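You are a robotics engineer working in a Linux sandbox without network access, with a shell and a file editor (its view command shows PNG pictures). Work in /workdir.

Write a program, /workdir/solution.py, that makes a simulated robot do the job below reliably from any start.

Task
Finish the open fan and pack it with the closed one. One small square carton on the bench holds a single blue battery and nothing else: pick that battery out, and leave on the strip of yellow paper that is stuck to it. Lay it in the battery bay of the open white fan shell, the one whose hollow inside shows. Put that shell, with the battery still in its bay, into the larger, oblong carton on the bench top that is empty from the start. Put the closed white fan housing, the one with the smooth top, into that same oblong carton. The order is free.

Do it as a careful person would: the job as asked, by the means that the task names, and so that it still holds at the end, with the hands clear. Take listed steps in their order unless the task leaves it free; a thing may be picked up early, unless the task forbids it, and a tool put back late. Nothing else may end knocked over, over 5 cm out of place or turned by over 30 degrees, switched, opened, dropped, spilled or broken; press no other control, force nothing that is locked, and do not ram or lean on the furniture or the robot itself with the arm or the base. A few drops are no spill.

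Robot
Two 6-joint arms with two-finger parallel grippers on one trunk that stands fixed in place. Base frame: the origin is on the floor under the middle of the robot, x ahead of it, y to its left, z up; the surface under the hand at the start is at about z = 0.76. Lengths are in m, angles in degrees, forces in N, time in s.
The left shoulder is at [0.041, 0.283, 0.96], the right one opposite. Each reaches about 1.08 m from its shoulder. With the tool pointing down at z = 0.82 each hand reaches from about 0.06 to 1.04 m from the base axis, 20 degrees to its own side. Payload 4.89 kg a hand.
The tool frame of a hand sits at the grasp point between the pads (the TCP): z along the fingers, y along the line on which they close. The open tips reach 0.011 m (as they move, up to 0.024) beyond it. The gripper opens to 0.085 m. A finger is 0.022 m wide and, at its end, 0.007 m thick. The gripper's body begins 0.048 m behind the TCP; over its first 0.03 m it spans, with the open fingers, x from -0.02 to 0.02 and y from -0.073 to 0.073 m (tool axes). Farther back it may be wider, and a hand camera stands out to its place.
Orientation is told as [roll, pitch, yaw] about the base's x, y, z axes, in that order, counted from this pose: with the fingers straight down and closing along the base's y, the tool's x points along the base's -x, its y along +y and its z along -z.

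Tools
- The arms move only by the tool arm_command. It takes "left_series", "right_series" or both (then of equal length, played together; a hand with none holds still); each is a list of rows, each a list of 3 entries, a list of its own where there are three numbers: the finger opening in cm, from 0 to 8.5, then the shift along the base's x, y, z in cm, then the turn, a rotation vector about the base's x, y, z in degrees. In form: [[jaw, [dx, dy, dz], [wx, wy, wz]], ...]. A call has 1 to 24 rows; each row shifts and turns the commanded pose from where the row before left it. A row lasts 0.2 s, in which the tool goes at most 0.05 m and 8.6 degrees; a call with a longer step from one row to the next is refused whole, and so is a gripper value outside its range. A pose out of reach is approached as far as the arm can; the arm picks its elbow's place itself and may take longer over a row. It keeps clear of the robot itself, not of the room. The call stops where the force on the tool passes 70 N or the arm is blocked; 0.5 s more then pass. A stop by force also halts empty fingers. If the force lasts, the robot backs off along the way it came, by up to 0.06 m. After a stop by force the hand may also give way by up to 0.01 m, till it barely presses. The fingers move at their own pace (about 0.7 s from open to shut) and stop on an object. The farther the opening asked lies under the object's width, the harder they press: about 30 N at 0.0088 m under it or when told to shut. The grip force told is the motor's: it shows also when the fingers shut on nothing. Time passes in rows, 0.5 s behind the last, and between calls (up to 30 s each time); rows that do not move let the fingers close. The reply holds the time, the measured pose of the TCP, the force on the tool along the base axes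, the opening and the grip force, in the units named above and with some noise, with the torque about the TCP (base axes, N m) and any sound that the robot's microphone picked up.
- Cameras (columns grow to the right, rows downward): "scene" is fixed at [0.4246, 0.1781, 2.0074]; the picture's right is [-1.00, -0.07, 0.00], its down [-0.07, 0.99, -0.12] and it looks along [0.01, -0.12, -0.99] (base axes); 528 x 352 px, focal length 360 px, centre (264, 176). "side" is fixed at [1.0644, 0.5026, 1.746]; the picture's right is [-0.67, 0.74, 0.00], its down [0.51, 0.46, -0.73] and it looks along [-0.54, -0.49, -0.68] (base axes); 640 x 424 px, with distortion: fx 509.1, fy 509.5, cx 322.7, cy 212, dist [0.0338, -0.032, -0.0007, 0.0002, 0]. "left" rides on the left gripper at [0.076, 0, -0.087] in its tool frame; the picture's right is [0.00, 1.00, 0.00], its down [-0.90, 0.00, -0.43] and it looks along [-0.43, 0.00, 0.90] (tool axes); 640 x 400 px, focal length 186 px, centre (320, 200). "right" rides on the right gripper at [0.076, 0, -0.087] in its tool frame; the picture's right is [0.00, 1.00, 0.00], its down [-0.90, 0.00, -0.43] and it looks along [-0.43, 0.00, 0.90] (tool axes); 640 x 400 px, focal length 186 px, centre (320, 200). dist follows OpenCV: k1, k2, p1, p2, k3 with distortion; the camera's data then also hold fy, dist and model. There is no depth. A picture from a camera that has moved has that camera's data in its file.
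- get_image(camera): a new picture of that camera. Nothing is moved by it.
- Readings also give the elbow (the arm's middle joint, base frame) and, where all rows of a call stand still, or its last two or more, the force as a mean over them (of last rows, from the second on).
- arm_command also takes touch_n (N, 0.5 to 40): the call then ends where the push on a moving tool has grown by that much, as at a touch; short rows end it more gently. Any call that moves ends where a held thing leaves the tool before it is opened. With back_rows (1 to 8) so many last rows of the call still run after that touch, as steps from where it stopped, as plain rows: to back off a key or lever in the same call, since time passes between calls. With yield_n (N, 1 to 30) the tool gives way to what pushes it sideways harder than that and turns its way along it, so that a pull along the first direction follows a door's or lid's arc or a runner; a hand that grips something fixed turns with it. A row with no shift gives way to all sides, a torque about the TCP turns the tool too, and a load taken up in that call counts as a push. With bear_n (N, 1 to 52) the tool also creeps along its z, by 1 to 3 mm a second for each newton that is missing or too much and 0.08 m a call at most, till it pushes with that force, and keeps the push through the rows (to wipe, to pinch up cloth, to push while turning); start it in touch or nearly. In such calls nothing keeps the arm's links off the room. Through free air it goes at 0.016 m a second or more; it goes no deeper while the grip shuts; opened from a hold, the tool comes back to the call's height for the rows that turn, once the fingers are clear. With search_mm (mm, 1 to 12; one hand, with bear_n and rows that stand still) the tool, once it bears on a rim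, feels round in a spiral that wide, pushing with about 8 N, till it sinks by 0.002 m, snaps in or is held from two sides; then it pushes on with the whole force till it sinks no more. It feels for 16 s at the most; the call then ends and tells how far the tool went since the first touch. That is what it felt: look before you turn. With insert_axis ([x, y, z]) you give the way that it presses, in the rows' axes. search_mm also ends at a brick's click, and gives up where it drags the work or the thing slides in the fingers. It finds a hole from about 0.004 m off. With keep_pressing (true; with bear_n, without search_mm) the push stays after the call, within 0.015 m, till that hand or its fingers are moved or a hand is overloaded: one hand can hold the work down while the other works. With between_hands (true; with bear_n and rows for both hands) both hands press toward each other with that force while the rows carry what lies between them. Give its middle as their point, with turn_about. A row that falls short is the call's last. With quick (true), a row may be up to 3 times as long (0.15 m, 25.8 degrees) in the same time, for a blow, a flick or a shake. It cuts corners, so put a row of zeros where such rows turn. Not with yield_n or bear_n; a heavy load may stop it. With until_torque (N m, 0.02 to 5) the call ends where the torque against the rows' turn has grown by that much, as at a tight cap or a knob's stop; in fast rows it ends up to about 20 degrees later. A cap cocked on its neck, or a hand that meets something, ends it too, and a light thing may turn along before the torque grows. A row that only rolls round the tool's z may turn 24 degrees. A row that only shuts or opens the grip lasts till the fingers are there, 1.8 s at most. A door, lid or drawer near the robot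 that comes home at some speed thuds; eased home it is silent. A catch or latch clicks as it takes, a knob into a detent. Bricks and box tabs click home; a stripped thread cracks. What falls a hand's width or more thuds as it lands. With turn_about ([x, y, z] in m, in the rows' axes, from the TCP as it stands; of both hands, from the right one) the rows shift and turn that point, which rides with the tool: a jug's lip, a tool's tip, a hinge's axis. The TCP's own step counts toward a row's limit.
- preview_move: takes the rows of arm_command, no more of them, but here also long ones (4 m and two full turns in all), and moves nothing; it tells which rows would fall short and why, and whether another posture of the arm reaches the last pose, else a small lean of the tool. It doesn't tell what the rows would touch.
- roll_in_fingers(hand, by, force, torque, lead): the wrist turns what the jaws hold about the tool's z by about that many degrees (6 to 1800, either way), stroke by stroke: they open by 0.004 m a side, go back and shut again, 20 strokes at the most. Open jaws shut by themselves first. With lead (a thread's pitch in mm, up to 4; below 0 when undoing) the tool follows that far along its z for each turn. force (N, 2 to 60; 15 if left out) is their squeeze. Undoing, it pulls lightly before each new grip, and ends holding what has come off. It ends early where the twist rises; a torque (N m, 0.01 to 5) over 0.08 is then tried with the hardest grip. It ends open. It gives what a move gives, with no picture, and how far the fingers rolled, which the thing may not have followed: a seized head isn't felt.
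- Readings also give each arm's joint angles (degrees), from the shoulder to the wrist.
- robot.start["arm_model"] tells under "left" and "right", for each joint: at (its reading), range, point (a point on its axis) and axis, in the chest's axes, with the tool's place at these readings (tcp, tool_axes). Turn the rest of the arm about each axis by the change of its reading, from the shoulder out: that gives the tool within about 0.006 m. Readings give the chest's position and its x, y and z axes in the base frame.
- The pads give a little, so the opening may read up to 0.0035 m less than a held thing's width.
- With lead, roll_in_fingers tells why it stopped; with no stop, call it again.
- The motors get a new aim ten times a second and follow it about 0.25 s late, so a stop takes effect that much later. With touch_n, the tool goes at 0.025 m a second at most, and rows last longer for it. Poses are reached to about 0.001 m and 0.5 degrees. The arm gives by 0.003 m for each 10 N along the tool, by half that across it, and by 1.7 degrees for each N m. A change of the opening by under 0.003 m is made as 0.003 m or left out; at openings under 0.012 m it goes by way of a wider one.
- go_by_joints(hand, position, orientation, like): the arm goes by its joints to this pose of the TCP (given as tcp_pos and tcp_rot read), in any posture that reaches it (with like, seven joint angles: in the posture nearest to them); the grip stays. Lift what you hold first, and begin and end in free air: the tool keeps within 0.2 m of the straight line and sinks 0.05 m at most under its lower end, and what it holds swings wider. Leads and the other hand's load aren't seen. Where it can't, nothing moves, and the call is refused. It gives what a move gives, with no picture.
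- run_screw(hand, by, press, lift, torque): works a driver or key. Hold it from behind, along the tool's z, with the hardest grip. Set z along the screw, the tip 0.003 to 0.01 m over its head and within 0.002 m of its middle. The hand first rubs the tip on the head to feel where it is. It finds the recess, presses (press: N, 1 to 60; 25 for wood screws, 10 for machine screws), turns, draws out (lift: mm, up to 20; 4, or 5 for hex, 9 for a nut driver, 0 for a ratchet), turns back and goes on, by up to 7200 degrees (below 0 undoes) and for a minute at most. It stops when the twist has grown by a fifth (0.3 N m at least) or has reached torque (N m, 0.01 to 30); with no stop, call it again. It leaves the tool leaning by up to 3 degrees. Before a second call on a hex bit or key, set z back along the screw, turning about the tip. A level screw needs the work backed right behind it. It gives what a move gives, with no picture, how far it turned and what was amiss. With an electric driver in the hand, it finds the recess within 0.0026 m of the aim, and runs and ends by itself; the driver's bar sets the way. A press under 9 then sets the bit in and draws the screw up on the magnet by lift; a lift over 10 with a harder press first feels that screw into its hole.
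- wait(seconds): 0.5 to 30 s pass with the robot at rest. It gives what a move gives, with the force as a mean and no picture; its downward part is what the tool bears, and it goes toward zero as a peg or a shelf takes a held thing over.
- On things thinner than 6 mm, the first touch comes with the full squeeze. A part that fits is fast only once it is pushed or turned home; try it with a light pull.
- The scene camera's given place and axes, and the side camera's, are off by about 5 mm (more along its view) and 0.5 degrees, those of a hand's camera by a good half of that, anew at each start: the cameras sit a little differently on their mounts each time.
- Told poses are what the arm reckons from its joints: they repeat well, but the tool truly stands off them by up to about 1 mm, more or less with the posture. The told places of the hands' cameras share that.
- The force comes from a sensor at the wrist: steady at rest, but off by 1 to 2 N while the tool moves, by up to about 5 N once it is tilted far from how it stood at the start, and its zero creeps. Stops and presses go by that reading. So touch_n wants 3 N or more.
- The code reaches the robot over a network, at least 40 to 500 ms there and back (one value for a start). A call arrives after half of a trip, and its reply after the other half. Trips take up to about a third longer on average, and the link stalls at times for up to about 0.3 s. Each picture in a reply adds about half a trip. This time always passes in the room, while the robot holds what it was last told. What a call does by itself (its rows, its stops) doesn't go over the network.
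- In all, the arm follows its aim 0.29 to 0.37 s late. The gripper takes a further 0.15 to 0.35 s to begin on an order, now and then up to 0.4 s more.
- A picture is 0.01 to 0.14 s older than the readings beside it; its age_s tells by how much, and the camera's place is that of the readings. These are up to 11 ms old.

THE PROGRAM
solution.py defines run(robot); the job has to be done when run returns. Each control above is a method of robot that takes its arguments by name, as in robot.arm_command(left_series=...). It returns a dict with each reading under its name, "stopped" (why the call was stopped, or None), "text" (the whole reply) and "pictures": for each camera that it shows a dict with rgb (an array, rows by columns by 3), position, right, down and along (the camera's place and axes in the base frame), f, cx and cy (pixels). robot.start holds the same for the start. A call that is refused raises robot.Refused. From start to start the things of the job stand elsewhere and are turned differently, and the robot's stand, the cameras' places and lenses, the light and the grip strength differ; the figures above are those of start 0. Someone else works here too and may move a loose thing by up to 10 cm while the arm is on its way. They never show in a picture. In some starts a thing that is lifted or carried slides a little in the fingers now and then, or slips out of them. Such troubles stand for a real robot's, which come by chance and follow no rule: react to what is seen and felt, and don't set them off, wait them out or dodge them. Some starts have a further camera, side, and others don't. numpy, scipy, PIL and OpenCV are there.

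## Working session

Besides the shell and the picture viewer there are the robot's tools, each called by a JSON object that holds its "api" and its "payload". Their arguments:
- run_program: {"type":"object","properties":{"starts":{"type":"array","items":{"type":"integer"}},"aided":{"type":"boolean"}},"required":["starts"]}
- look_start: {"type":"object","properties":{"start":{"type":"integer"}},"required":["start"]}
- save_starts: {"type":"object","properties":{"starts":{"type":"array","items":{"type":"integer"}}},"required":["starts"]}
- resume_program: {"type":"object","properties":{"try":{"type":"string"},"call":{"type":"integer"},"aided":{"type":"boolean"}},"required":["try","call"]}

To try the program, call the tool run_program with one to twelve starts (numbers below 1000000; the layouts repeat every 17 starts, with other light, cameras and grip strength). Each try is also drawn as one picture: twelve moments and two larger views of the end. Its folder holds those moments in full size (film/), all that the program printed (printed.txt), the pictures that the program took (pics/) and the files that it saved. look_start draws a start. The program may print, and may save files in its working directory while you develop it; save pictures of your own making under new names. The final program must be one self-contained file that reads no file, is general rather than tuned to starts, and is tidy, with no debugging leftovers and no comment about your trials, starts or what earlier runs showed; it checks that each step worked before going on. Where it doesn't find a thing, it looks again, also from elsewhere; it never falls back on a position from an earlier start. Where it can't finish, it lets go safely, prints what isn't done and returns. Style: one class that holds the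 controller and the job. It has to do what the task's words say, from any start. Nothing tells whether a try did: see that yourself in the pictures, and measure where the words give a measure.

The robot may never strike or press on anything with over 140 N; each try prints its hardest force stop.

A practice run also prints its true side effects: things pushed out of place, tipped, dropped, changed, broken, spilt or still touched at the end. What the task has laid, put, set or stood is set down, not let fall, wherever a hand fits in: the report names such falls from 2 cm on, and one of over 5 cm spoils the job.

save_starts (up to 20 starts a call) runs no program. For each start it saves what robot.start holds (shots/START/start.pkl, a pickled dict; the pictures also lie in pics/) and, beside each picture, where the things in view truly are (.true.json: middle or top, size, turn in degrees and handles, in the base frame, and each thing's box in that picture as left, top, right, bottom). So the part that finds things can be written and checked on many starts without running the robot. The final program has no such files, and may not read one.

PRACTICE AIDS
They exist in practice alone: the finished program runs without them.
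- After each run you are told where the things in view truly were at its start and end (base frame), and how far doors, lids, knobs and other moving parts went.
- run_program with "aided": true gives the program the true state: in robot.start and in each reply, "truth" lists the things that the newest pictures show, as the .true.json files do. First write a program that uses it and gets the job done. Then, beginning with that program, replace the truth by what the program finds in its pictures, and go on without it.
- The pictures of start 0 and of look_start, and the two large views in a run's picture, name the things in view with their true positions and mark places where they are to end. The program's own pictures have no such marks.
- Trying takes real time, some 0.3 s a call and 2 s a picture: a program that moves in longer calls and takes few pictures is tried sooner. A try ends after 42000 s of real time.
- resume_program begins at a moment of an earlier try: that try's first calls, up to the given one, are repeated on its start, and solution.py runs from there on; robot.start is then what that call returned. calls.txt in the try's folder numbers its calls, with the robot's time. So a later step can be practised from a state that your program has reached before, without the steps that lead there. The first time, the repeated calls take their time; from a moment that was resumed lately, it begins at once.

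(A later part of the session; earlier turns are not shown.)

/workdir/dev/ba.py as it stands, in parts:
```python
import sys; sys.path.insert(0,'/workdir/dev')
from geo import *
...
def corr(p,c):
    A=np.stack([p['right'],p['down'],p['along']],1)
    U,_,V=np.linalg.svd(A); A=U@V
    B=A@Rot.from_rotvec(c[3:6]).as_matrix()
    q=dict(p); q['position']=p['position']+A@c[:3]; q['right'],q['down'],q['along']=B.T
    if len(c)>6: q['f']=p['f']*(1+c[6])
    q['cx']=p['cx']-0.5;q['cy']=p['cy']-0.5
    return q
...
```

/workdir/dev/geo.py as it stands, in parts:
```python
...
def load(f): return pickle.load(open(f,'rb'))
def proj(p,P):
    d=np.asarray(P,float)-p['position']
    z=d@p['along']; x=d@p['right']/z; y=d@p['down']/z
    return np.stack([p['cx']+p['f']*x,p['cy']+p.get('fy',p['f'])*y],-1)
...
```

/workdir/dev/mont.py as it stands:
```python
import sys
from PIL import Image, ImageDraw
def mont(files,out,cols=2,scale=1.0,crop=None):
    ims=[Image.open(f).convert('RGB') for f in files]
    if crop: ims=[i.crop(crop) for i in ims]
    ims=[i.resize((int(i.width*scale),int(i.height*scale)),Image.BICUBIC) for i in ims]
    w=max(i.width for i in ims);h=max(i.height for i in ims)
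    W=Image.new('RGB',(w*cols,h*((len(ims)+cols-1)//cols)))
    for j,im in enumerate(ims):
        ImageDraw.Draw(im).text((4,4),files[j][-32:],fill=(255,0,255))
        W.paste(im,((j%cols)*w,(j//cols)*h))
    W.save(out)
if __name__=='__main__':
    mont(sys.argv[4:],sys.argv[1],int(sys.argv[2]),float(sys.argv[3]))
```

```bash
cd /workdir; python3 - <<'E'
import sys; sys.path.insert(0,'/workdir/dev')
from ba import *
from scipy.ndimage import map_coordinates
R='/workdir/runs/002_start0/'; c=np.load(R+'cal.npy')
P={n:corr(load(R+n+'.pkl')['pic'],c) for n in ['a_sh_lo','a_sh_lo2','a_sh_mid','a_h_lo2']}
zt=lambda x: np.interp(x,[-0.091,-0.055,-0.025,0.045],[0.0138,0.0185,0.0207,0.0235])
def edge(p,o,yaw,z0,a0,a1):
    t=np.linspace(0,1,300)[:,None]; Q=np.array(a0)*(1-t)+np.array(a1)*t; a=np.radians(yaw); x,y=Q.T
    uv=proj(p,np.stack([o[0]+x*np.cos(a)-y*np.sin(a),o[1]+x*np.sin(a)+y*np.cos(a),z0+zt(x)],1))
    if uv[:,1].min()<0: return np.array([np.nan]*2)
    v=map_coordinates(cv2.GaussianBlur(p['rgb'][...,0].astype(np.float32),(0,0),0.5),uv.T[::-1],order=3)
    return Q[np.argmax(-np.gradient(v))]
V=[(P[n],(0.4202,-0.01),0,0.76) for n in ['a_sh_lo','a_sh_lo2','a_sh_mid']]+[(P['a_h_lo2'],(0.867+0.006*0.956-0.007*0.292+0.0009,-0.276+0.006*0.292+0.007*0.956+0.0003),-73,0.7585)]
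V[3]=(V[3][0],(V[3][1][0]-0.0018,V[3][1][1]-0.0006),-73,0.7585)
for x in [-0.089,-0.08,-0.07,-0.06,-0.05,-0.04,-0.03,-0.015,0,0.02,0.04,0.06,0.076]:
    g=np.interp(x,[-0.091,-0.06,-0.03,0,0.077],[-0.009,0.011,0.02,0.024,0.028]); h=np.interp(x,[-0.091,-0.06,-0.04,0,0.077],[-0.037,-0.024,-0.021,-0.024,-0.028])
    print(round(x*1000),np.round([1000*edge(*v,(x,g-0.006),(x,g+0.006))[1] for v in V],1),np.round([1000*edge(*v,(x,h+0.006),(x,h-0.006))[1] for v in V],1))
for a in (-60,-30,0,30,60):
    d=np.array([np.cos(np.radians(a)),np.sin(np.radians(a))]); c0=np.array([0.0766,0])
    print(a,np.round([1000*np.linalg.norm(edge(*v,c0+d*0.022,c0+d*0.034)-c0) for v in V],1))
for y in (-0.03,-0.023,-0.016): print(np.round([1000*edge(*v,(-0.085,y),(-0.097,y))[0] for v in V],1))
for y in (-0.008,0,0.008,0.016): print('cover',y,np.round([1000*edge(*v,(0.05,y),(0.03,y))[0] for v in V[:3]],1))
E
python3 - <<'E'
import sys; sys.path.insert(0,'/workdir/dev')
from mont import mont
import glob
fs=[]
for s,n in [(18,'A'),(20,'B'),(22,'C'),(24,'A'),(25,'s2'),(27,'s3'),(28,'h'),(31,'h'),(33,'h'),(40,'B'),(40,'bat'),(24,'s1')]:
    from geo import *
    cv2.imwrite(f'/tmp/{s}{n}.png',load(f'/workdir/runs/005_start{s}/a_{n}.pkl')['pic']['rgb'][:,:,::-1]); fs.append(f'/tmp/{s}{n}.png')
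mont(fs,'/workdir/dev/t1.png',3,0.9,(0,0,640,290))
E
```

```text
-89 [ nan -6.9  nan -7.7] [  nan -37.7   nan -38.8]
-80 [ nan  0.4  nan -0.4] [  nan -32.2   nan -33.3]
-70 [nan 7.3 7.2 6.8] [  nan -27.3 -27.5 -28.5]
-60 [12.5 12.8 12.7 12.3] [-23.8 -23.8 -23.9 -24.9]
-50 [16.9 17.  16.9 16.7] [-21.6 -21.8 -21.6 -22.6]
-40 [19.8 19.6 19.8 19.5] [-20.8 -21.  -20.7 -21.8]
-30 [21.3 21.3 21.3 21.4] [-21.  -21.1 -21.2 -22.1]
-15 [22.7 22.6 22.7 22.7] [-22.5 -22.7 -22.3 -23.7]
0 [23.9 24.1 24.3 24.5] [-23.7 -23.9 -24.1 -24.8]
20 [26.1 25.9 26.2 26.3] [-25.8 -25.8 -25.7 -26.8]
40 [27.3 27.2 27.4 27.2] [-26.8 -27.1 -27.  -27.8]
60 [28.1 27.9 28.  27.9] [-27.8 -27.7 -27.6 -28. ]
76 [28.4 28.3 28.9 28.4] [-28.2 -28.1 -28.2 -28.8]
-60 [27.9 28.  28.  28.5]
-30 [27.9 28.1 27.9 28.6]
0 [28.  28.  28.3 28.7]
30 [28.1 28.2 28.3 28.2]
60 [28.3 28.3 28.4 28.3]
[  nan -89.9   nan -91.1]
[  nan -89.8   nan -91.2]
[  nan -89.7   nan -91.2]
cover -0.008 [37.8 37.4 37.8]
cover 0 [40.6 40.5 40.7]
cover 0.008 [41.8 41.5 42. ]
cover 0.016 [43.  42.8 43.2]
```

View /workdir/dev/t1.png

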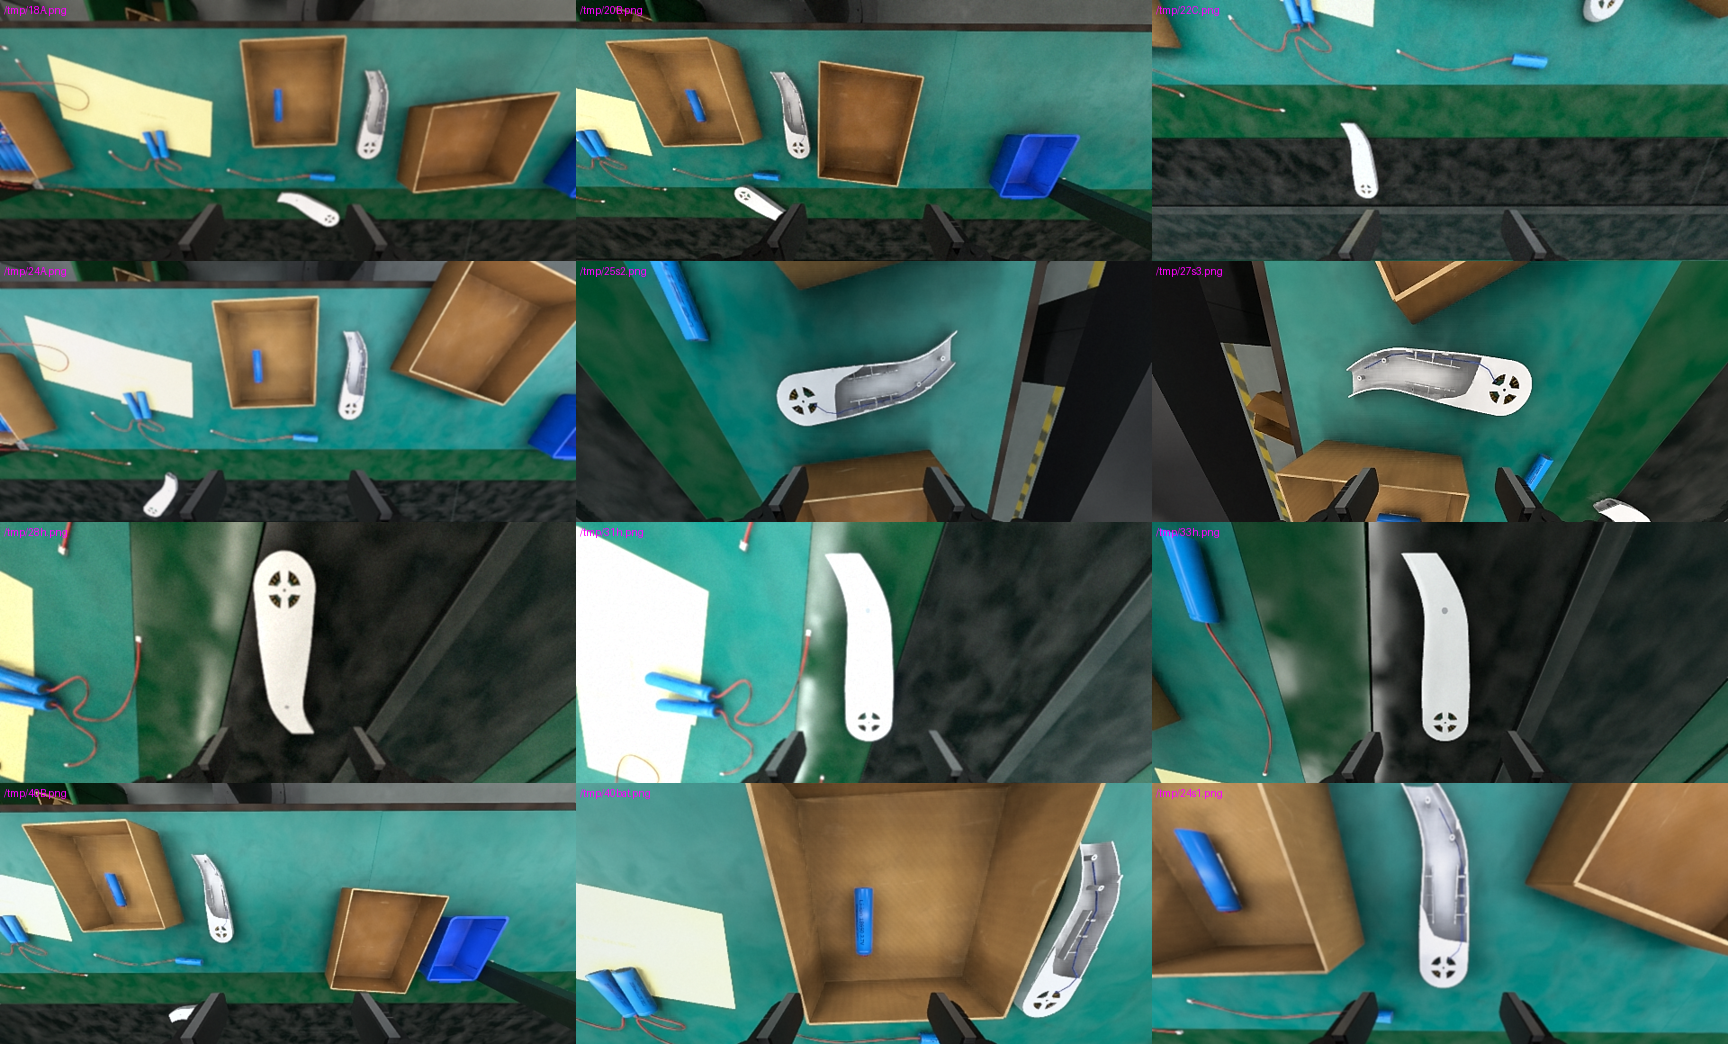

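```bash
cd /workdir; cat > dev/part1.py <<'E'
"""Lay the battery in the open fan shell, then pack the shell and the closed housing in the oblong carton.

Things are found with the hand cameras by fitting their known shapes to the pictures. Poses are 4 x 4
matrices in the base frame. Lengths are in metres and angles in radians.
"""
import itertools
from types import SimpleNamespace

import cv2
import numpy as np
from scipy.ndimage import gaussian_filter1d, map_coordinates
from scipy.optimize import least_squares
from scipy.spatial.transform import Rotation

MM = 0.001
DEG = np.pi / 180

BENCH_Z = 0.76
WORK_AREA = ((0.15, 1.10), (-0.90, 0.70))
CARD = 4 * MM                         # thickness of a carton's walls and floor
RIM_Z = BENCH_Z + 75 * MM
BATTERY_RADIUS, BATTERY_LENGTH = 9 * MM, 67 * MM

# A fan part has its origin under the middle of the battery bay, x toward its round head and z up.
FAN_X = MM * np.array([-91, -80, -70, -60, -50, -40, -30, -15, 0, 20, 40, 60, 76.6])
FAN_LEFT = MM * np.array([-8.6, 0.4, 7.2, 12.7, 16.9, 19.7, 21.3, 22.7, 24, 25.9, 27.2, 27.9, 28.2])
FAN_RIGHT = -MM * np.array([39, 32.2, 27.4, 23.8, 21.7, 20.8, 21.1, 22.6, 24, 25.9, 27.2, 27.9, 28.2])
FAN_TOP = (MM * np.array([-91, -55, -25, 45]), MM * np.array([13.8, 18.5, 20.7, 23.5]))


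# ---------------------------------------------------------------------------------------------- geometry

def frame(position=(0, 0, 0), yaw=0.0, pitch=0.0, roll=0.0):
    pose = np.eye(4)
    pose[:3, :3] = Rotation.from_euler("xyz", [roll, pitch, yaw]).as_matrix()
    pose[:3, 3] = position
    return pose


def nudged(pose, step):
    """The pose after a shift and a small turn (six numbers), both in its own axes."""
    change = np.eye(4)
    change[:3, :3] = Rotation.from_rotvec(step[3:6]).as_matrix()
    change[:3, 3] = step[:3]
    return pose @ change


def placed(pose, points):
    return np.asarray(points) @ pose[:3, :3].T + pose[:3, 3]


def yaw_of(pose):
    return np.arctan2(pose[1, 0], pose[0, 0])


def wrapped(angle):
    return (angle + np.pi) % (2 * np.pi) - np.pi


def along_polygon(corners, spacing):
    """Evenly spaced points on an anticlockwise polygon, with their outward normals."""
    corners = np.asarray(corners, float)
    sides = np.roll(corners, -1, 0) - corners
    lengths = np.linalg.norm(sides, axis=1)
    starts = np.cumsum(lengths) - lengths
    way = np.arange(spacing / 2, lengths.sum(), spacing)
    side = np.searchsorted(starts, way, "right") - 1
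    tangents = sides[side] / lengths[side, None]
    return corners[side] + tangents * (way - starts[side])[:, None], tangents[:, ::-1] * [1, -1]


# ------------------------------------------------------------------------------------------------ shapes
# A shape lists edge points and normals that lead from the bright to the dark side in one picture channel.

def fan_shape():
    hub, radius = np.array([FAN_X[-1], 0]), FAN_LEFT[-1]
    arc = np.linspace(-np.pi / 2, np.pi / 2, 19)[1:-1]
    outline = np.vstack([np.c_[FAN_X, FAN_RIGHT], hub + radius * np.c_[np.cos(arc), np.sin(arc)],
                         np.c_[FAN_X, FAN_LEFT][::-1]])
    rim, rim_normals = along_polygon(outline, 4 * MM)
    hole = MM * np.array([[3.6, 9], [3.6, 12], [9, 3.6], [12, 3.6], [7.6, 13.2], [10.7, 10.7], [13.2, 7.6]])
    hole_normals = np.vstack([[1, 0], [1, 0], [0, 1], [0, 1], -hole[4:] / np.linalg.norm(hole[4], axis=0)])
    quarters = np.array([[1, 1], [1, -1], [-1, 1], [-1, -1]])
    flat = np.vstack([rim] + [hub + hole * q for q in quarters])
    points = np.c_[flat, np.interp(flat[:, 0], *FAN_TOP)]
    normals = np.vstack([rim_normals] + [hole_normals * q for q in quarters])
    wall = np.where(np.arange(len(points)) < len(rim), points[:, 2], 0)
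    fitted = flat[:, 0] > FAN_X[0] + MM           # the end of the tail differs between shell and housing
    return SimpleNamespace(channel="white", points=points[fitted], normals=normals[fitted], wall=wall[fitted],
                           sketch=(rim, rim_normals), height=20 * MM, turn=2 * np.pi, outline=rim)


def carton_shape(length, width):
    half = np.array([length, width]) / 2
    line, out = along_polygon((half - CARD / 2) * [[-1, -1], [1, -1], [1, 1], [-1, 1]], 12 * MM)
    normals = np.vstack([out, -out])
    line = np.vstack([line, line])
    height = RIM_Z - BENCH_Z
    return SimpleNamespace(channel="red", points=np.c_[line + normals * CARD / 2, np.full(len(line), height)],
                           normals=normals, wall=np.zeros(len(line)), sketch=(line + normals * CARD, normals),
                           height=height, turn=np.pi, half=half)


def battery_points():
    ring = np.linspace(0, 2 * np.pi, 32, endpoint=False)
    return np.vstack([np.c_[np.full(len(ring), end * BATTERY_LENGTH / 2),
                            BATTERY_RADIUS * np.cos(ring), BATTERY_RADIUS * np.sin(ring)] for end in (-1, 1)])


FAN = fan_shape()
OBLONG_CARTON = carton_shape(0.24, 0.20)
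SQUARE_CARTON = carton_shape(0.19, 0.186)
BATTERY = battery_points()


# ----------------------------------------------------------------------------------------------- gripper
# A hand's pose has its origin at the TCP, z up along the wrist and x away from the hand's camera.

def tip_reach(opening):
    """How far the fingertips stand out below the TCP; they advance as the fingers close."""
    return np.sqrt(0.0575 ** 2 - (opening / 2 - 0.0055) ** 2) - 0.033


def gripper_blocks(opening):
    """The corners of convex blocks that enclose the fingers, their links and the palm."""
    side, tip = opening / 2, -tip_reach(opening)
    elbow = 0.070 + 0.24 * opening
    profiles = [(0.011, [(side, tip), (side + 0.0075, tip), (side + 0.0075, tip + 0.04), (side, tip + 0.04)]),
                (0.008, [(side + 0.0075, tip + 0.005), (side + 0.013, tip + 0.009), (side + 0.013, tip + 0.04),
                         (side + 0.0075, tip + 0.04)]),
                (0.014, [(side + 0.013, tip + 0.038), (side + 0.031, tip + 0.047), (0.067, elbow), (0.03, 0.1),
                         (side, tip + 0.04)]),
                (0.020, [(side, tip + 0.046), (side + 0.012, tip + 0.046), (0.02, 0.085), (0.006, 0.08)]),
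                (0.038, [(0, 0.075), (0.03, 0.075), (0.04, 0.14), (0, 0.14)]),
                (0.020, [(0, 0.047), (0.02, 0.047), (0.04, 0.085), (0, 0.085)])]
    return [np.array([(x, sign * y, z) for y, z in profile for x in (-depth, depth)])
            for depth, profile in profiles for sign in (-1, 1)]


# ------------------------------------------------------------------------------------------------ vision

def make_view(picture, mount, hand_pose, opening):
    """A hand camera's picture, with the channels that are searched and the pixels that the gripper hides."""
    told = np.eye(4)
    told[:3, :3] = Rotation.from_matrix(np.c_[picture["right"], picture["down"], picture["along"]]).as_matrix()
    told[:3, 3] = picture["position"]
    rgb = np.asarray(picture["rgb"], np.float32)
    red, green, blue = cv2.split(cv2.GaussianBlur(rgb, (0, 0), 0.7))
    view = SimpleNamespace(told=told, camera=nudged(told, mount), focal=picture["f"],
                           centre=np.array([picture["cx"], picture["cy"]]) - 0.5,
                           red=rgb[..., 0].copy(), white=rgb.min(2),
                           blue=(blue - np.maximum(red, green)) / (blue + 20),
                           brown=(red - blue) / (red + 20), free=np.ones(rgb.shape[:2], np.uint8))
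    for block in gripper_blocks(opening):
        hull = cv2.convexHull(project(view, placed(hand_pose, block)).clip(-5000, 5000).astype(np.int32))
        cv2.fillConvexPoly(view.free, hull, 0)
    view.free = cv2.erode(view.free, np.ones((5, 5), np.uint8), borderValue=0).astype(np.float32)
    return view


def project(view, points, camera=None):
    camera = view.camera if camera is None else camera
    local = (points - camera[:3, 3]) @ camera[:3, :3]
    return view.centre + view.focal * local[..., :2] / np.maximum(local[..., 2:], MM)


def on_level(view, pixels, z):
    """Where the rays through these pixels meet the level z."""
    flat = (np.asarray(pixels, float) - view.centre) / view.focal
    rays = np.concatenate([flat, np.ones_like(flat[..., :1])], -1) @ view.camera[:3, :3].T
    return view.camera[:3, 3] + rays * (z - view.camera[2, 3]) / np.minimum(rays[..., 2:], -MM)


def sample(image, pixels):
    return map_coordinates(image, [pixels[..., 1], pixels[..., 0]], order=1, cval=0.0)


def search(view, shape, floor_z, count):
    """The best rough poses of a shape standing on floor_z, by the directions of the edges seen from above."""
    cell = 3 * MM
    span = 1.3 * (view.camera[2, 3] - floor_z) + 0.1
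    xs, ys = (np.arange(max(low, middle - span), min(high, middle + span), cell)
              for (low, high), middle in zip(WORK_AREA, view.camera[:2, 3]))
    grid = np.stack(np.broadcast_arrays(xs[:, None], ys[None, :], floor_z + shape.height), -1)
    pixels = project(view, grid)
    plan = cv2.GaussianBlur(sample(cv2.GaussianBlur(getattr(view, shape.channel), (0, 0), 0.7), pixels), (0, 0), 0.8)
    seen = cv2.erode((sample(view.free, pixels) > 0.5).astype(np.uint8), np.ones((3, 3), np.uint8))
    slope = np.array(np.gradient(plan))
    slope *= seen / np.sqrt((slope ** 2).sum(0) + 4.0 ** 2)

    points, normals = shape.sketch
    radius = int(np.linalg.norm(points, axis=1).max() / cell) + 1
    best, best_yaw = np.zeros(plan.shape, np.float32), np.zeros(plan.shape)
    for yaw in np.arange(0, shape.turn, 3 * DEG):
        turn = frame(yaw=yaw)[:2, :2]
        cells = np.rint(points @ turn.T / cell).astype(int) + radius
        score = 0
        for axis in (0, 1):
            kernel = np.zeros((2 * radius + 1,) * 2, np.float32)
            np.add.at(kernel, tuple(cells.T), -(normals @ turn.T)[:, axis] / len(points))
            score = score + cv2.filter2D(slope[axis], -1, kernel, borderType=cv2.BORDER_CONSTANT)
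        best_yaw[score > best] = yaw
        best = np.maximum(best, score)
    peaks = np.argwhere((best == cv2.dilate(best, np.ones((9, 9), np.uint8))) & (best > 0.3))
    peaks = sorted(peaks, key=lambda peak: -best[tuple(peak)])[:count]
    return [frame((xs[i], ys[j], floor_z), best_yaw[i, j]) for i, j in peaks]


def trace_edges(view, shape, pose, reach):
    """Picture edges within reach (pixels) of a shape's edge points: which points, where, and the normals."""
    points = placed(pose, shape.points)
    normals = shape.normals @ pose[:3, :2].T
    pixels = project(view, points)
    across = project(view, points + MM * np.cross(pose[:3, 2], normals)) - pixels
    out = across[:, ::-1] * [1, -1] / np.linalg.norm(across, axis=1, keepdims=True)
    out *= np.sign(((project(view, points + MM * normals) - pixels) * out).sum(1))[:, None]
    wall_shown = ((project(view, points - shape.wall[:, None] * pose[:3, 2]) - pixels) * out).sum(1)
    usable = (wall_shown < 0.7) & (sample(view.free, pixels + 2 * out) > 0.5) & (sample(view.free, pixels) > 0.5)

    offsets = np.arange(-reach - 1, reach + 1.01, 0.25)
    profiles = sample(getattr(view, shape.channel), pixels[:, None] + offsets[:, None] * out[:, None])
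    fall = -4 * gaussian_filter1d(profiles, 2.5, axis=1, order=1, mode="nearest")
    peak = (fall > np.roll(fall, 1, 1)) & (fall >= np.roll(fall, -1, 1)) & (np.abs(offsets) <= reach)
    pick = np.argmax(peak * fall * np.exp(-0.5 * (offsets / reach) ** 2), 1).clip(1, len(offsets) - 2)
    rows = np.arange(len(pick))
    before, at, after = (fall[rows, pick + k] for k in (-1, 0, 1))
    found = usable & peak[rows, pick] & (at > 5)
    shift = offsets[pick] + 0.125 * (after - before) / np.maximum(2 * at - before - after, 1e-6)
    return SimpleNamespace(points=shape.points[found], pixels=(pixels + shift[:, None] * out)[found],
                           out=out[found], usable=int(usable.sum()))


def edge_errors(view, edges, pose, camera=None):
    return ((edges.pixels - project(view, placed(pose, edges.points), camera)) * edges.out).sum(1)


def solve(errors, spread, scale=0.5):
    """The parameters that explain the errors best, each held near zero by its expected spread."""
    fit = least_squares(lambda x: np.r_[errors(x * spread), 0.3 * x], np.zeros(len(spread)),
                        loss="cauchy", f_scale=scale, max_nfev=30)
    return fit.x * spread


ON_SURFACE = np.array([0.05, 0.05, 0, 0, 0, 0.5])       # spreads of a shift and turn in a thing's own axes
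ANY_WAY = np.array([0.05, 0.05, 0.02, 0.15, 0.3, 0.5])
BLUR = 1.0                                              # pixels by which bright things may look too large


def refine(view, shape, pose, freedom=ON_SURFACE, reaches=(6, 4, 2, 2)):
    """Fit a shape to the picture. Gives the pose, the share of its edges that match and the share in view."""
    for reach in reaches:
        edges = trace_edges(view, shape, pose, reach)
        if len(edges.points) < 12:
            return SimpleNamespace(pose=pose, match=0.0, shown=0.0)
        step = solve(lambda x: edge_errors(view, edges, nudged(pose, x)) - x[6], np.r_[freedom, BLUR], reach / 4)
        pose = nudged(pose, step)
    close = np.abs(edge_errors(view, edges, pose) - step[6]) < 0.8
    shown = sample(view.free, project(view, placed(pose, shape.points))).mean()
    return SimpleNamespace(pose=pose, match=close.sum() / edges.usable, shown=shown)


def mean_over(view, channel, pose, xs, ys, z):
    """The values of a channel on a grid of points of a thing, as far as they are in view."""
    pixels = project(view, placed(pose, [(x, y, z) for x in xs for y in ys]))
    return sample(getattr(view, channel), pixels)[sample(view.free, pixels) > 0.5]


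def calibrate(views, pose):
    """The offset of a camera on its mount, from pictures of one fan part taken with the hand turned."""
    mount = np.zeros(6)
    spread = np.r_[[4 * MM] * 3, [0.3 * DEG] * 3, ON_SURFACE, BLUR]
    for view in views:
        view.camera = view.told
    guesses = [refine(view, FAN, pose, ANY_WAY * [1, 1, 1, 0, 0, 1], (10, 8, 6, 4, 2)).pose for view in views]
    for _ in range(3):
        edges = [trace_edges(view, FAN, guess, 2) for view, guess in zip(views, guesses)]

        def errors(x):
            return np.concatenate([edge_errors(view, found, nudged(pose, x[6:12]), nudged(view.told, x[:6])) - x[12]
                                   for view, found in zip(views, edges)])

        step = solve(errors, spread, 0.5 if mount.any() else 5)
        mount, guesses = step[:6], [nudged(pose, step[6:12])] * len(views)
        for view in views:
            view.camera = nudged(view.told, mount)
    match = (np.abs(errors(step)) < 0.8).sum() / max(1, sum(found.usable for found in edges))
    return mount, guesses[0], match
E
cat > dev/t_per.py <<'E'
import sys,glob,time; sys.path.insert(0,'/workdir/dev')
from part1 import *
from geo import load
def hp(st,h='right'):
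    r=np.radians(st[h+'_tcp_rot']); return frame(st[h+'_tcp_pos'],r[2],r[1],r[0])
def V(d,m=np.zeros(6)): return make_view(d['pic'],m,hp(d['st']),d['st']['right_gripper_width'])
def fanpose(t):
    return frame((*t['centre'][:2],t['foot_top_z'][0]),np.radians(t['yaw']))@frame((-0.0069,0.0057,0))
def err(p,q,per=360):
    e=np.linalg.inv(q)@p; return '(%.1f %.1f %.1f %.1f)'%(*(e[:3,3]*1000),(np.degrees(yaw_of(e))+per/2)%per-per/2)
if __name__=='__main__':
  for R in sorted(glob.glob('/workdir/runs/005_*')):
    D={n:load(f'{R}/a_{n}.pkl') for n in 'A B C s1 s2 s3 bat h'.split()}
    T=D['h']['truth']; t0=time.time()
    v=V(D['A']); c=search(v,FAN,0.76,3); t1=time.time(); f=[refine(v,FAN,p) for p in c]
    S=fanpose(T['fan shell']); 
    f0=min(f,key=lambda a:np.linalg.norm(a.pose[:2,3]-S[:2,3]))
    vs=[V(D[n]) for n in('s1','s2','s3')]
    m,p,q=calibrate(vs,f0.pose); np.save(R+'/m.npy',m)
    print(R[-7:],'%.1fs'%(t1-t0),err(f0.pose,S),[round(a.match,2) for a in f],'cal',np.round(m[:3]*1000,1),np.round(np.degrees(m[3:]),2),err(p,S),round(q,2),'%.1fs'%(time.time()-t1))
    out=''
    for n in ('C','h'):
        v=V(D[n],m); H=fanpose(D[n]['truth']['closed fan housing'])
        f=[refine(v,FAN,p) for p in search(v,FAN,0.76,3)]
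        out+=f' {n}: '+' '.join((err(a.pose,H) if np.linalg.norm(a.pose[:2,3]-H[:2,3])<0.03 else '')+'%.2f/%.2f'%(a.match,a.shown) for a in f)
    print('    ',out); out=''
    for n,sh,nm in (('A',SQUARE_CARTON,'small carton'),('B',OBLONG_CARTON,'torn carton')):
        v=V(D[n],m); t=D[n]['truth'][nm]; H=frame((*t['centre'][:2],0.76),np.radians(t['yaw']+90))
        f=[refine(v,sh,p) for p in search(v,sh,0.76,3)]
        out+=f' {n}: '+' '.join((err(a.pose,H,90) if np.linalg.norm(a.pose[:2,3]-H[:2,3])<0.01 else '')+'%.2f/%.2f'%(a.match,a.shown) for a in f)
    print('    ',out)
E
python3 dev/t_per.py
```

```text
start18 1.9s (-1.5 -0.5 0.0 -0.3) [np.float64(0.97), np.float64(1.0), np.float64(0.17)] cal [2.7 4.5 3.7] [ 0.62 -0.09 -0.09] (0.5 -0.3 0.0 0.1) 1.0 0.4s
      C: (-1.0 0.8 0.0 -0.4)1.00/1.00 (-20.7 1.1 0.0 1.4)0.40/1.00 0.40/0.92 h: (-0.4 -1.4 0.0 -0.1)1.00/1.00 0.22/1.00 (0.0 27.9 0.0 -142.6)0.25/1.00
      A: (-1.4 -0.7 0.0 -0.1)0.87/1.00 0.41/0.86 0.50/1.00 B: (1.1 -0.7 0.0 -0.4)1.00/1.00 0.44/1.00 0.45/1.00
start20 1.8s (0.2 -0.5 0.0 0.0) [np.float64(1.0), np.float64(1.0), np.float64(0.51)] cal [ 0.7  2.8 -1.5] [ 0.11 -0.49 -0.05] (1.9 -0.6 0.0 -0.3) 1.0 0.3s
      C: (-0.2 3.0 1.0 0.1)1.00/1.00 0.09/1.00 0.27/1.00 h: (-0.4 1.6 1.0 -0.0)1.00/1.00 0.25/0.87 0.26/1.00
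      A: (0.1 -2.2 0.0 -0.4)0.86/1.00 0.49/1.00 0.50/1.00 B: (0.6 -2.2 0.0 -0.4)1.00/1.00 0.56/1.00 0.56/1.00
start22 1.9s (-0.5 4.7 0.0 -0.4) [np.float64(1.0), 0.0, 0.0] cal [-1.2 -1.3  3. ] [-0.27  0.03  0.01] (1.5 0.9 0.0 0.1) 1.0 0.3s
      C: (-0.3 0.9 2.0 1.4)1.00/1.00 0.52/0.97 (-0.3 0.9 2.0 1.4)1.00/1.00 h: (-0.4 1.1 2.0 0.8)1.00/1.00 0.23/1.00 0.30/1.00
      A: (-0.1 1.1 0.0 0.0)0.94/1.00 0.51/1.00 0.52/1.00 B: (0.1 0.9 0.0 0.6)1.00/1.00 0.49/1.00 0.56/1.00
start24 2.0s (-0.2 4.4 0.0 -0.7) [np.float64(1.0), np.float64(1.0), np.float64(0.22)] cal [ 0.7 -0.8  5. ] [-0.22 -0.05 -0.03] (0.8 1.2 0.0 0.0) 1.0 0.4s
      C: (-1.3 -0.0 2.0 0.7)1.00/1.00 0.00/0.00 0.00/0.00 h: (-0.9 0.5 2.0 0.3)1.00/1.00 0.00/0.00 0.30/1.00
      A: (-0.2 0.7 0.0 -0.1)0.86/1.00 0.47/0.81 0.41/1.00 B: (1.4 -0.0 0.0 0.0)0.90/0.86 0.63/0.72 0.62/0.68
start25 1.9s (0.3 1.0 0.0 -0.0) [np.float64(1.0), np.float64(0.48), np.float64(0.14)] cal [-2.1  1.  -1.7] [0.11 0.08 0.06] (-0.8 -0.4 0.0 -0.2) 1.0 0.3s
      C: (-1.1 -0.7 2.0 0.4)1.00/1.00 0.49/1.00 0.36/1.00 h: (-2.0 -1.1 2.0 0.1)1.00/1.00 0.00/0.00 0.00/0.00
      A: (-0.9 -0.0 0.0 -0.2)0.89/1.00 0.45/0.89 0.52/1.00 B: (-0.1 -0.5 0.0 -0.0)0.99/1.00 0.44/1.00 0.44/1.00
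start27 2.0s (0.4 0.0 0.0 0.1) [np.float64(1.0), np.float64(1.0), np.float64(0.2)] cal [2.6 0.5 0.2] [ 0.01 -0.05 -0.06] (1.4 0.9 0.0 0.2) 0.99 0.3s
      C: (-0.8 1.9 2.0 -0.4)1.00/1.00 0.00/0.00 0.29/0.98 h: (-0.9 1.2 2.0 0.3)1.00/1.00 0.08/1.00 0.00/0.00
      A: (0.3 0.8 0.0 0.2)0.98/1.00 0.43/1.00 0.51/1.00 B: (-0.9 -0.7 0.0 0.7)1.00/1.00 0.58/1.00 0.50/1.00
start28 2.1s (-1.9 0.7 0.0 0.2) [np.float64(1.0), np.float64(0.45), np.float64(0.24)] cal [-2.7  0.7 -5.3] [-0.07  0.16  0.  ] (-0.8 -0.3 0.0 0.3) 1.0 0.3s
      C: (2.0 1.2 2.0 0.3)0.98/1.00 0.00/0.00 0.39/1.00 h: (-0.2 1.5 2.0 0.2)1.00/1.00 0.24/0.81 0.26/0.88
      A: (-2.3 -0.1 0.0 0.3)0.91/1.00 0.44/1.00 0.49/1.00 B: (1.6 1.2 0.0 -0.3)0.87/0.89 0.45/1.00 0.53/0.88
start31 2.0s (5.5 -0.5 0.0 0.1) [np.float64(1.0), np.float64(0.93), np.float64(0.17)] cal [ 0.8  0.3 -1.2] [ 0.52 -0.12 -0.09] (2.2 -0.6 0.0 0.2) 1.0 0.4s
      C: (2.4 0.3 0.0 0.3)1.00/1.00 0.30/1.00 0.27/1.00 h: (1.1 0.8 0.0 0.3)1.00/1.00 0.23/1.00 0.30/1.00
      A: (0.4 -1.9 0.0 0.1)0.84/1.00 0.55/1.00 0.52/1.00 B: (-0.8 -1.2 0.0 -0.2)1.00/1.00 0.49/1.00 0.53/1.00
start33 2.0s (1.6 1.5 0.0 0.3) [np.float64(1.0), np.float64(1.0), np.float64(0.36)] cal [-1.6 -1.8  0.2] [-0.11  0.29  0.14] (0.5 1.0 0.0 0.4) 1.0 0.3s
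      C: (-1.8 1.9 2.0 -0.4)1.00/1.00 0.11/1.00 0.22/1.00 h: (-1.2 0.8 2.0 0.3)1.00/1.00 0.24/1.00 0.16/0.97
      A: (1.6 1.0 0.0 0.3)0.93/1.00 0.44/1.00 0.46/1.00 B: (-1.5 0.7 0.0 0.0)0.99/1.00 0.56/1.00 0.50/1.00
start40 2.0s (-2.9 4.5 0.0 -0.3) [np.float64(1.0), np.float64(1.0), np.float64(0.23)] cal [-0.5 -0.9  7.6] [-0.29 -0.06 -0.03] (0.1 0.2 0.0 0.3) 1.0 0.3s
      C: (-3.2 0.3 2.0 0.9)1.00/1.00 (-17.6 1.8 2.0 0.2)0.45/1.00 (18.1 -0.9 2.0 2.4)0.37/1.00 h: (-1.2 0.1 2.0 0.5)1.00/1.00 0.15/0.83 0.33/0.73
      A: (-0.6 -1.4 0.0 0.2)0.88/1.00 0.57/1.00 0.43/1.00 B: (1.5 0.4 0.0 -0.1)0.99/0.94 0.58/1.00 0.60/0.92
```

```bash
cd /workdir
cat > dev/part2.py <<'E'


# --------------------------------------------------------------------------------------------- clearance
# An obstacle is a function that gives the signed distance of points from a thing.

def fan_distance_map():
    corners = FAN.outline.astype(np.float32)
    steps = np.arange(-0.16, 0.16, 2 * MM)
    return np.array([[-cv2.pointPolygonTest(corners, (x, y), True) for x in steps] for y in steps])


FAN_DISTANCE = fan_distance_map()


def in_frame(pose, points):
    return (np.asarray(points) - pose[:3, 3]) @ pose[:3, :3]


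def fan_obstacle(pose):
    def distance(points):
        local = in_frame(pose, points)
        cells = (local[..., :2] + 0.16) / (2 * MM)
        beside = map_coordinates(FAN_DISTANCE, [cells[..., 1], cells[..., 0]], order=1, mode="nearest")
        return np.maximum(beside, local[..., 2] - FAN_TOP[1][-1])
    return distance


def beyond_walls(carton, points):
    """The signed distance of points from the outer faces of a carton's walls, negative within them."""
    excess = np.abs(in_frame(carton.pose, points)[..., :2]) - carton.half
    return np.linalg.norm(excess.clip(0), axis=-1) + excess.max(-1).clip(None, 0)


def carton_obstacle(carton, inside):
    def distance(points):
        beyond = beyond_walls(carton, points)
        return np.maximum(-beyond - CARD if inside else beyond, points[..., 2] - RIM_Z)
    return distance


def gripper_points(opening):
    """Points on the edges of the gripper's lower part."""
    points = []
    for block in gripper_blocks(opening)[:8]:
        profile = block[::2, 1:]
        for start, end in zip(profile, np.roll(profile, -1, 0)):
            line = np.linspace(start, end, int(np.linalg.norm(end - start) / (5 * MM)) + 1, endpoint=False)
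            points += [np.c_[np.full(len(line), x), line] for x in (block[0, 0], 0, block[1, 0])]
    return np.vstack(points)


def clearance(poses, points, obstacles):
    """For each pose, the least distance of the points that it carries from the obstacles."""
    poses = np.asarray(poses)
    moved = np.einsum("kij,nj->kni", poses[:, :3, :3], points) + poses[:, None, :3, 3]
    return np.min([np.full(len(poses), 1.0)] + [obstacle(moved).min(1) for obstacle in obstacles], 0)


def fan_section(x):
    """The middle and the width of a fan part between fingers that take it at x."""
    under_pads = x + MM * np.array([-11, 0, 11])
    left, right = np.interp(under_pads, FAN_X, FAN_LEFT).max(), np.interp(under_pads, FAN_X, FAN_RIGHT).min()
    return (left + right) / 2, left - right
E
cat > dev/t_slot.py <<'E'
exec(open('/workdir/dev/part1.py').read()+open('/workdir/dev/part2.py').read())
from scipy.optimize import differential_evolution
C=SimpleNamespace(pose=frame((0,0,0.76)),half=OBLONG_CARTON.half); wall=carton_obstacle(C,True)
body=np.c_[FAN.outline[::2],np.full(len(FAN.outline[::2]),0.005)]
for gx in (0.01,0.0,-0.015):
  m,w=fan_section(gx); hand=frame((gx,m,0.006+tip_reach(w))); G=placed(hand,gripper_points(w+0.005)); P=np.vstack([body,G]); 
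  for base in (0,np.pi):
   for rng in ((-15,15),(30,90),(90,150)):
    def f(x,pr=False):
        A=frame((x[0],x[1],0.764),x[2]); B=frame((x[3],x[4],0.764),x[2]+x[5]+base)
        a=clearance([A],P,[wall])[0]; b=clearance([B],P,[wall,fan_obstacle(A)])[0]
        return -min(a,b)
    r=differential_evolution(f,[(-.06,.06),(-.06,.06),(rng[0]*DEG,rng[1]*DEG),(-.06,.06),(-.06,.06),(-.5,.5)],maxiter=70,popsize=12,seed=1,polish=False,tol=0)
    print(gx,round(base),rng,'clear %.1f'%(-r.fun*1000),np.round(r.x[[0,1,3,4]]*1000),np.round(np.degrees([r.x[2],r.x[2]+r.x[5]+base])))
print(len(P))
E
time python3 dev/t_slot.py
```

```text
0.01 0 (-15, 15) clear 2.0 [ 11.  33. -16. -28.] [-15. -29.]
0.01 0 (30, 90) clear 6.0 [ 32.   4. -57.   4.] [49. 49.]
0.01 0 (90, 150) clear 7.3 [ 37. -10. -42. -15.] [113. 120.]
0.01 3 (-15, 15) clear 3.2 [ 11. -32.  -8.  31.] [ 15. 180.]
0.01 3 (30, 90) clear 8.7 [-50.   5.  50.  -5.] [ 46. 225.]
0.01 3 (90, 150) clear 11.2 [-38. -11.  39.  11.] [120. 300.]
0.0 0 (-15, 15) clear 2.5 [  9.  31. -22. -32.] [-5.  0.]
0.0 0 (30, 90) clear 6.4 [ 31.   4. -55.   5.] [49. 48.]
0.0 0 (90, 150) clear 7.8 [ 36. -10. -46. -11.] [114. 116.]
0.0 3 (-15, 15) clear 4.3 [-27.  29.  34. -30.] [ 15. 206.]
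0.0 3 (30, 90) clear 8.8 [-50.   5.  48.  -6.] [ 46. 224.]
0.0 3 (90, 150) clear 11.5 [-39. -10.  39.  10.] [120. 300.]
-0.015 0 (-15, 15) clear 3.9 [-28.  34.   7. -32.] [15. -0.]
-0.015 0 (30, 90) clear 5.4 [ 33.   4. -46.   4.] [49. 49.]
-0.015 0 (90, 150) clear 8.3 [ 34. -10. -47. -10.] [115. 115.]
-0.015 3 (-15, 15) clear 6.3 [-25.  31.  27. -33.] [ 15. 200.]
-0.015 3 (30, 90) clear 8.4 [-44.   5.  38. -17.] [ 45. 214.]
-0.015 3 (90, 150) clear 11.4 [-39. -10.  39.  10.] [120. 300.]
767
real	0m37.843s
user	0m37.423s
sys	0m0.124s
```

```bash
cd /workdir
python3 - <<'E'
s=open('/workdir/dev/part1.py').read()
a=s.index('def mean_over'); b=s.index('def calibrate')
s=s[:a]+'''def values_on(view, channel, pose, xs, ys, z):
    """A channel's values on a grid of points of a thing, as far as they are in view."""
    pixels = project(view, placed(pose, [(x, y, z) for x in xs for y in ys]))
    return sample(getattr(view, channel), pixels)[sample(view.free, pixels) > 0.5]


def hollow_shade(view, pose):
    """A fan part's brightness behind its head relative to the head: near 1 on a smooth top, low in a hollow."""
    across, top = MM * np.arange(-6, 16, 3), FAN_TOP[1][-1]
    behind = values_on(view, "white", pose, MM * np.arange(24, 37, 3), across, top)
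    head = values_on(view, "white", pose, MM * np.arange(48, 58, 3), across, top)
    return np.median(behind) / max(np.median(head), 1) if len(behind) and len(head) else np.nan


def card_share(view, pose, half):
    """The share of a carton's opening through which brown card shows."""
    xs, ys = (np.linspace(-0.85 * size, 0.85 * size, 15) for size in half)
    brown = values_on(view, "brown", pose, xs, ys, RIM_Z - BENCH_Z)
    return np.mean(brown > 0.15) if len(brown) else 0.0


def blue_patches(view):
    """The pixels of each connected blue patch."""
    count, labels = cv2.connectedComponents((view.blue > 0.18).astype(np.uint8))
    patches = [np.argwhere(labels == label)[:, ::-1] for label in np.flatnonzero(np.bincount(labels.ravel()) > 15)[1:]]
    return [patch.astype(float) for patch in patches]


def fit_battery(view, pixels, pose, freedom):
    """Fit the battery's silhouette to blue pixels. Gives the pose and the remaining error in pixels."""
    angles = np.linspace(0, 2 * np.pi, 32, endpoint=False)
    directions = np.array([np.cos(angles), np.sin(angles)])
    extents = (pixels @ directions).max(0)

    def errors(x):
        return extents - (project(view, placed(nudged(pose, x), BATTERY)) @ directions).max(0) - x[6]

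    step = solve(errors, np.r_[freedom, BLUR / 2], 2.0)
    return SimpleNamespace(pose=nudged(pose, step), error=np.sqrt(np.mean(errors(step) ** 2)))


def lying_batteries(view, axis_z):
    """Poses of the batteries that lie in view; axis_z gives the height of a battery's axis at a place.

    The paper strip can cut a battery's blue in two, so pairs of patches are tried as well.
    """
    patches = blue_patches(view)
    found, used = [], set()
    for group in itertools.chain(*(itertools.combinations(range(len(patches)), n) for n in (1, 2))):
        if used.intersection(group):
            continue
        pixels = np.vstack([patches[k] for k in group])
        z = axis_z(on_level(view, pixels.mean(0), BENCH_Z + BATTERY_RADIUS))
        flat = on_level(view, pixels, z)[:, :2]
        middle, sides, angle = cv2.minAreaRect((flat / MM).astype(np.float32))
        if 58 < max(sides) < 95 and 13 < min(sides) < 36:
            yaw = angle * DEG + (np.pi / 2 if sides[1] > sides[0] else 0)
            fit = fit_battery(view, pixels, frame((*np.multiply(middle, MM), z), yaw), ON_SURFACE)
            if fit.error < 2.0:
                found.append(fit.pose)
                used.update(group)
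    return found


'''+s[b:]
s=s.replace('''    count, labels = cv2.connectedComponents((view.blue > 0.18).astype(np.uint8))
    patches = [np.argwhere(labels == label)[:, ::-1] for label in np.flatnonzero(np.bincount(labels.ravel()) > 15)[1:]]
    return [patch.astype(float) for patch in patches]
''','''    labels = cv2.connectedComponents((view.blue > 0.18).astype(np.uint8))[1]
    large = np.flatnonzero(np.bincount(labels.ravel()) > 15)[1:]
    return [np.argwhere(labels == label)[:, ::-1].astype(float) for label in large]
''')
open('/workdir/dev/part1.py','w').write(s)
E
cat > dev/t_bat.py <<'E'
from t_per import *
for R in sorted(glob.glob('/workdir/runs/005_*')):
    D={n:load(f'{R}/a_{n}.pkl') for n in 'A B C s1 s2 s3 bat h'.split()}; m=np.load(R+'/m.npy'); T=D['h']['truth']
    B=frame(T['taped coiled-lead battery']['centre']); out=''
    for n in ('A','B','bat'):
        v=V(D[n],m); f=lying_batteries(v,lambda p:0.774)
        out+=f' {n} {len(f)}:'+''.join(err(p,B,180) for p in f if np.linalg.norm(p[:2,3]-B[:2,3])<0.03)
    px=max([p for p in blue_patches(v) if np.linalg.norm(p.mean(0)-project(v,B[:3,3]))<20],key=len); fb=fit_battery(v,px,B,ANY_WAY*[1,1,1,0,1,1])
    out+=' free '+err(fb.pose,B,180)+'%.2f'%fb.error
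    sh=[hollow_shade(V(D[n],m),refine(V(D[n],m),FAN,fanpose(T['fan shell'])).pose) for n in('A','B','s1','s2','s3')]
    ho=[hollow_shade(V(D[n],m),refine(V(D[n],m),FAN,fanpose(D[n]['truth']['closed fan housing'])).pose) for n in('C','h')]
    cs=[card_share(V(D[n],m),frame((*D[n]['truth'][nm]['centre'][:2],0.76),np.radians(D[n]['truth'][nm]['yaw']+90)),s.half) for n,s,nm in (('A',SQUARE_CARTON,'small carton'),('B',OBLONG_CARTON,'torn carton'))]
    print(R[-2:],out,np.round(sh,2),np.round(ho,2),np.round(cs,2))
E
cd dev; python3 t_bat.py
```

```text
18  A 2:(-3.0 -0.8 0.0 0.0) B 2:(-2.2 -4.0 0.0 -2.3) bat 1:(-0.6 -0.1 0.0 -0.0) free (-1.0 -0.1 5.8 -0.1)0.33 [0.55 0.55 0.53 0.48 0.51] [1.   1.01] [0.97 1.  ]
20  A 2:(-0.2 -2.4 0.0 -0.6) B 2:(-2.6 -6.7 0.0 -3.3) bat 1:(0.6 -1.0 0.0 -0.6) free (-0.1 -1.0 6.9 -0.6)0.40 [0.51 0.46 0.46 0.4  0.46] [1.   1.01] [0.96 1.  ]
22  A 2:(-0.0 0.9 0.0 -0.7) B 2:(0.4 -0.9 0.0 -3.3) bat 1:(0.3 0.9 0.0 -0.0) free (-0.4 0.9 5.0 0.0)0.33 [0.51 0.41 0.47 0.41 0.48] [1.   0.99] [0.95 1.  ]
24  A 2:(-0.1 0.8 0.0 -0.6) B 2:(-0.5 0.1 0.0 -2.5) bat 1:(-0.5 1.1 0.0 -0.3) free (-1.1 1.1 5.0 -0.3)0.39 [0.59 0.55 0.55 0.46 0.52] [1. 1.] [0.96 1.  ]
25  A 2:(-2.0 0.3 0.0 -0.6) B 2:(-3.5 -0.0 0.0 -2.5) bat 1:(-2.0 -0.7 0.0 -0.6) free (-2.9 -0.8 8.7 -0.4)0.30 [0.54 0.55 0.55 0.48 0.53] [1.   1.04] [0.96 1.  ]
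27  A 2:(0.1 1.0 0.0 -0.1) B 2:(1.1 0.6 0.0 -0.6) bat 1:(0.1 0.6 0.0 0.3) free (-0.6 0.6 7.2 0.2)0.29 [0.54 0.52 0.55 0.48 0.52] [0.99 1.01] [0.97 1.  ]
28  A 2:(-2.8 0.1 0.0 0.1) B 2:(-0.7 0.9 0.0 -3.1) bat 1:(-2.1 -0.6 0.0 0.2) free (-2.1 -0.6 1.7 0.2)0.31 [0.55 0.53 0.56 0.5  0.55] [1.   0.99] [0.96 1.  ]
31  A 3:(0.7 -2.1 0.0 -0.1) B 3:(0.8 -4.4 0.0 -1.7) bat 3:(1.2 -0.9 0.0 -0.3) free (0.8 -0.9 4.0 -0.3)0.44 [0.62 0.59 0.58 0.48 0.56] [1. 1.] [0.96 1.  ]
33  A 2:(1.1 1.3 0.0 -0.4) B 2:(3.2 -1.2 0.0 -3.6) bat 1:(-0.8 1.3 0.0 0.0) free (-1.7 1.1 8.7 0.2)0.27 [0.53 0.43 0.52 0.49 0.51] [1. 1.] [0.95 1.  ]
40  A 3:(-0.1 -1.4 0.0 0.6) B 2:(1.2 -3.3 0.0 -2.5) bat 1:(-1.2 -0.5 0.0 0.2) free (-1.7 -0.5 5.4 0.1)0.28 [0.61 0.61 0.61 0.55 0.6 ] [1. 1.] [0.98 1.  ]
```

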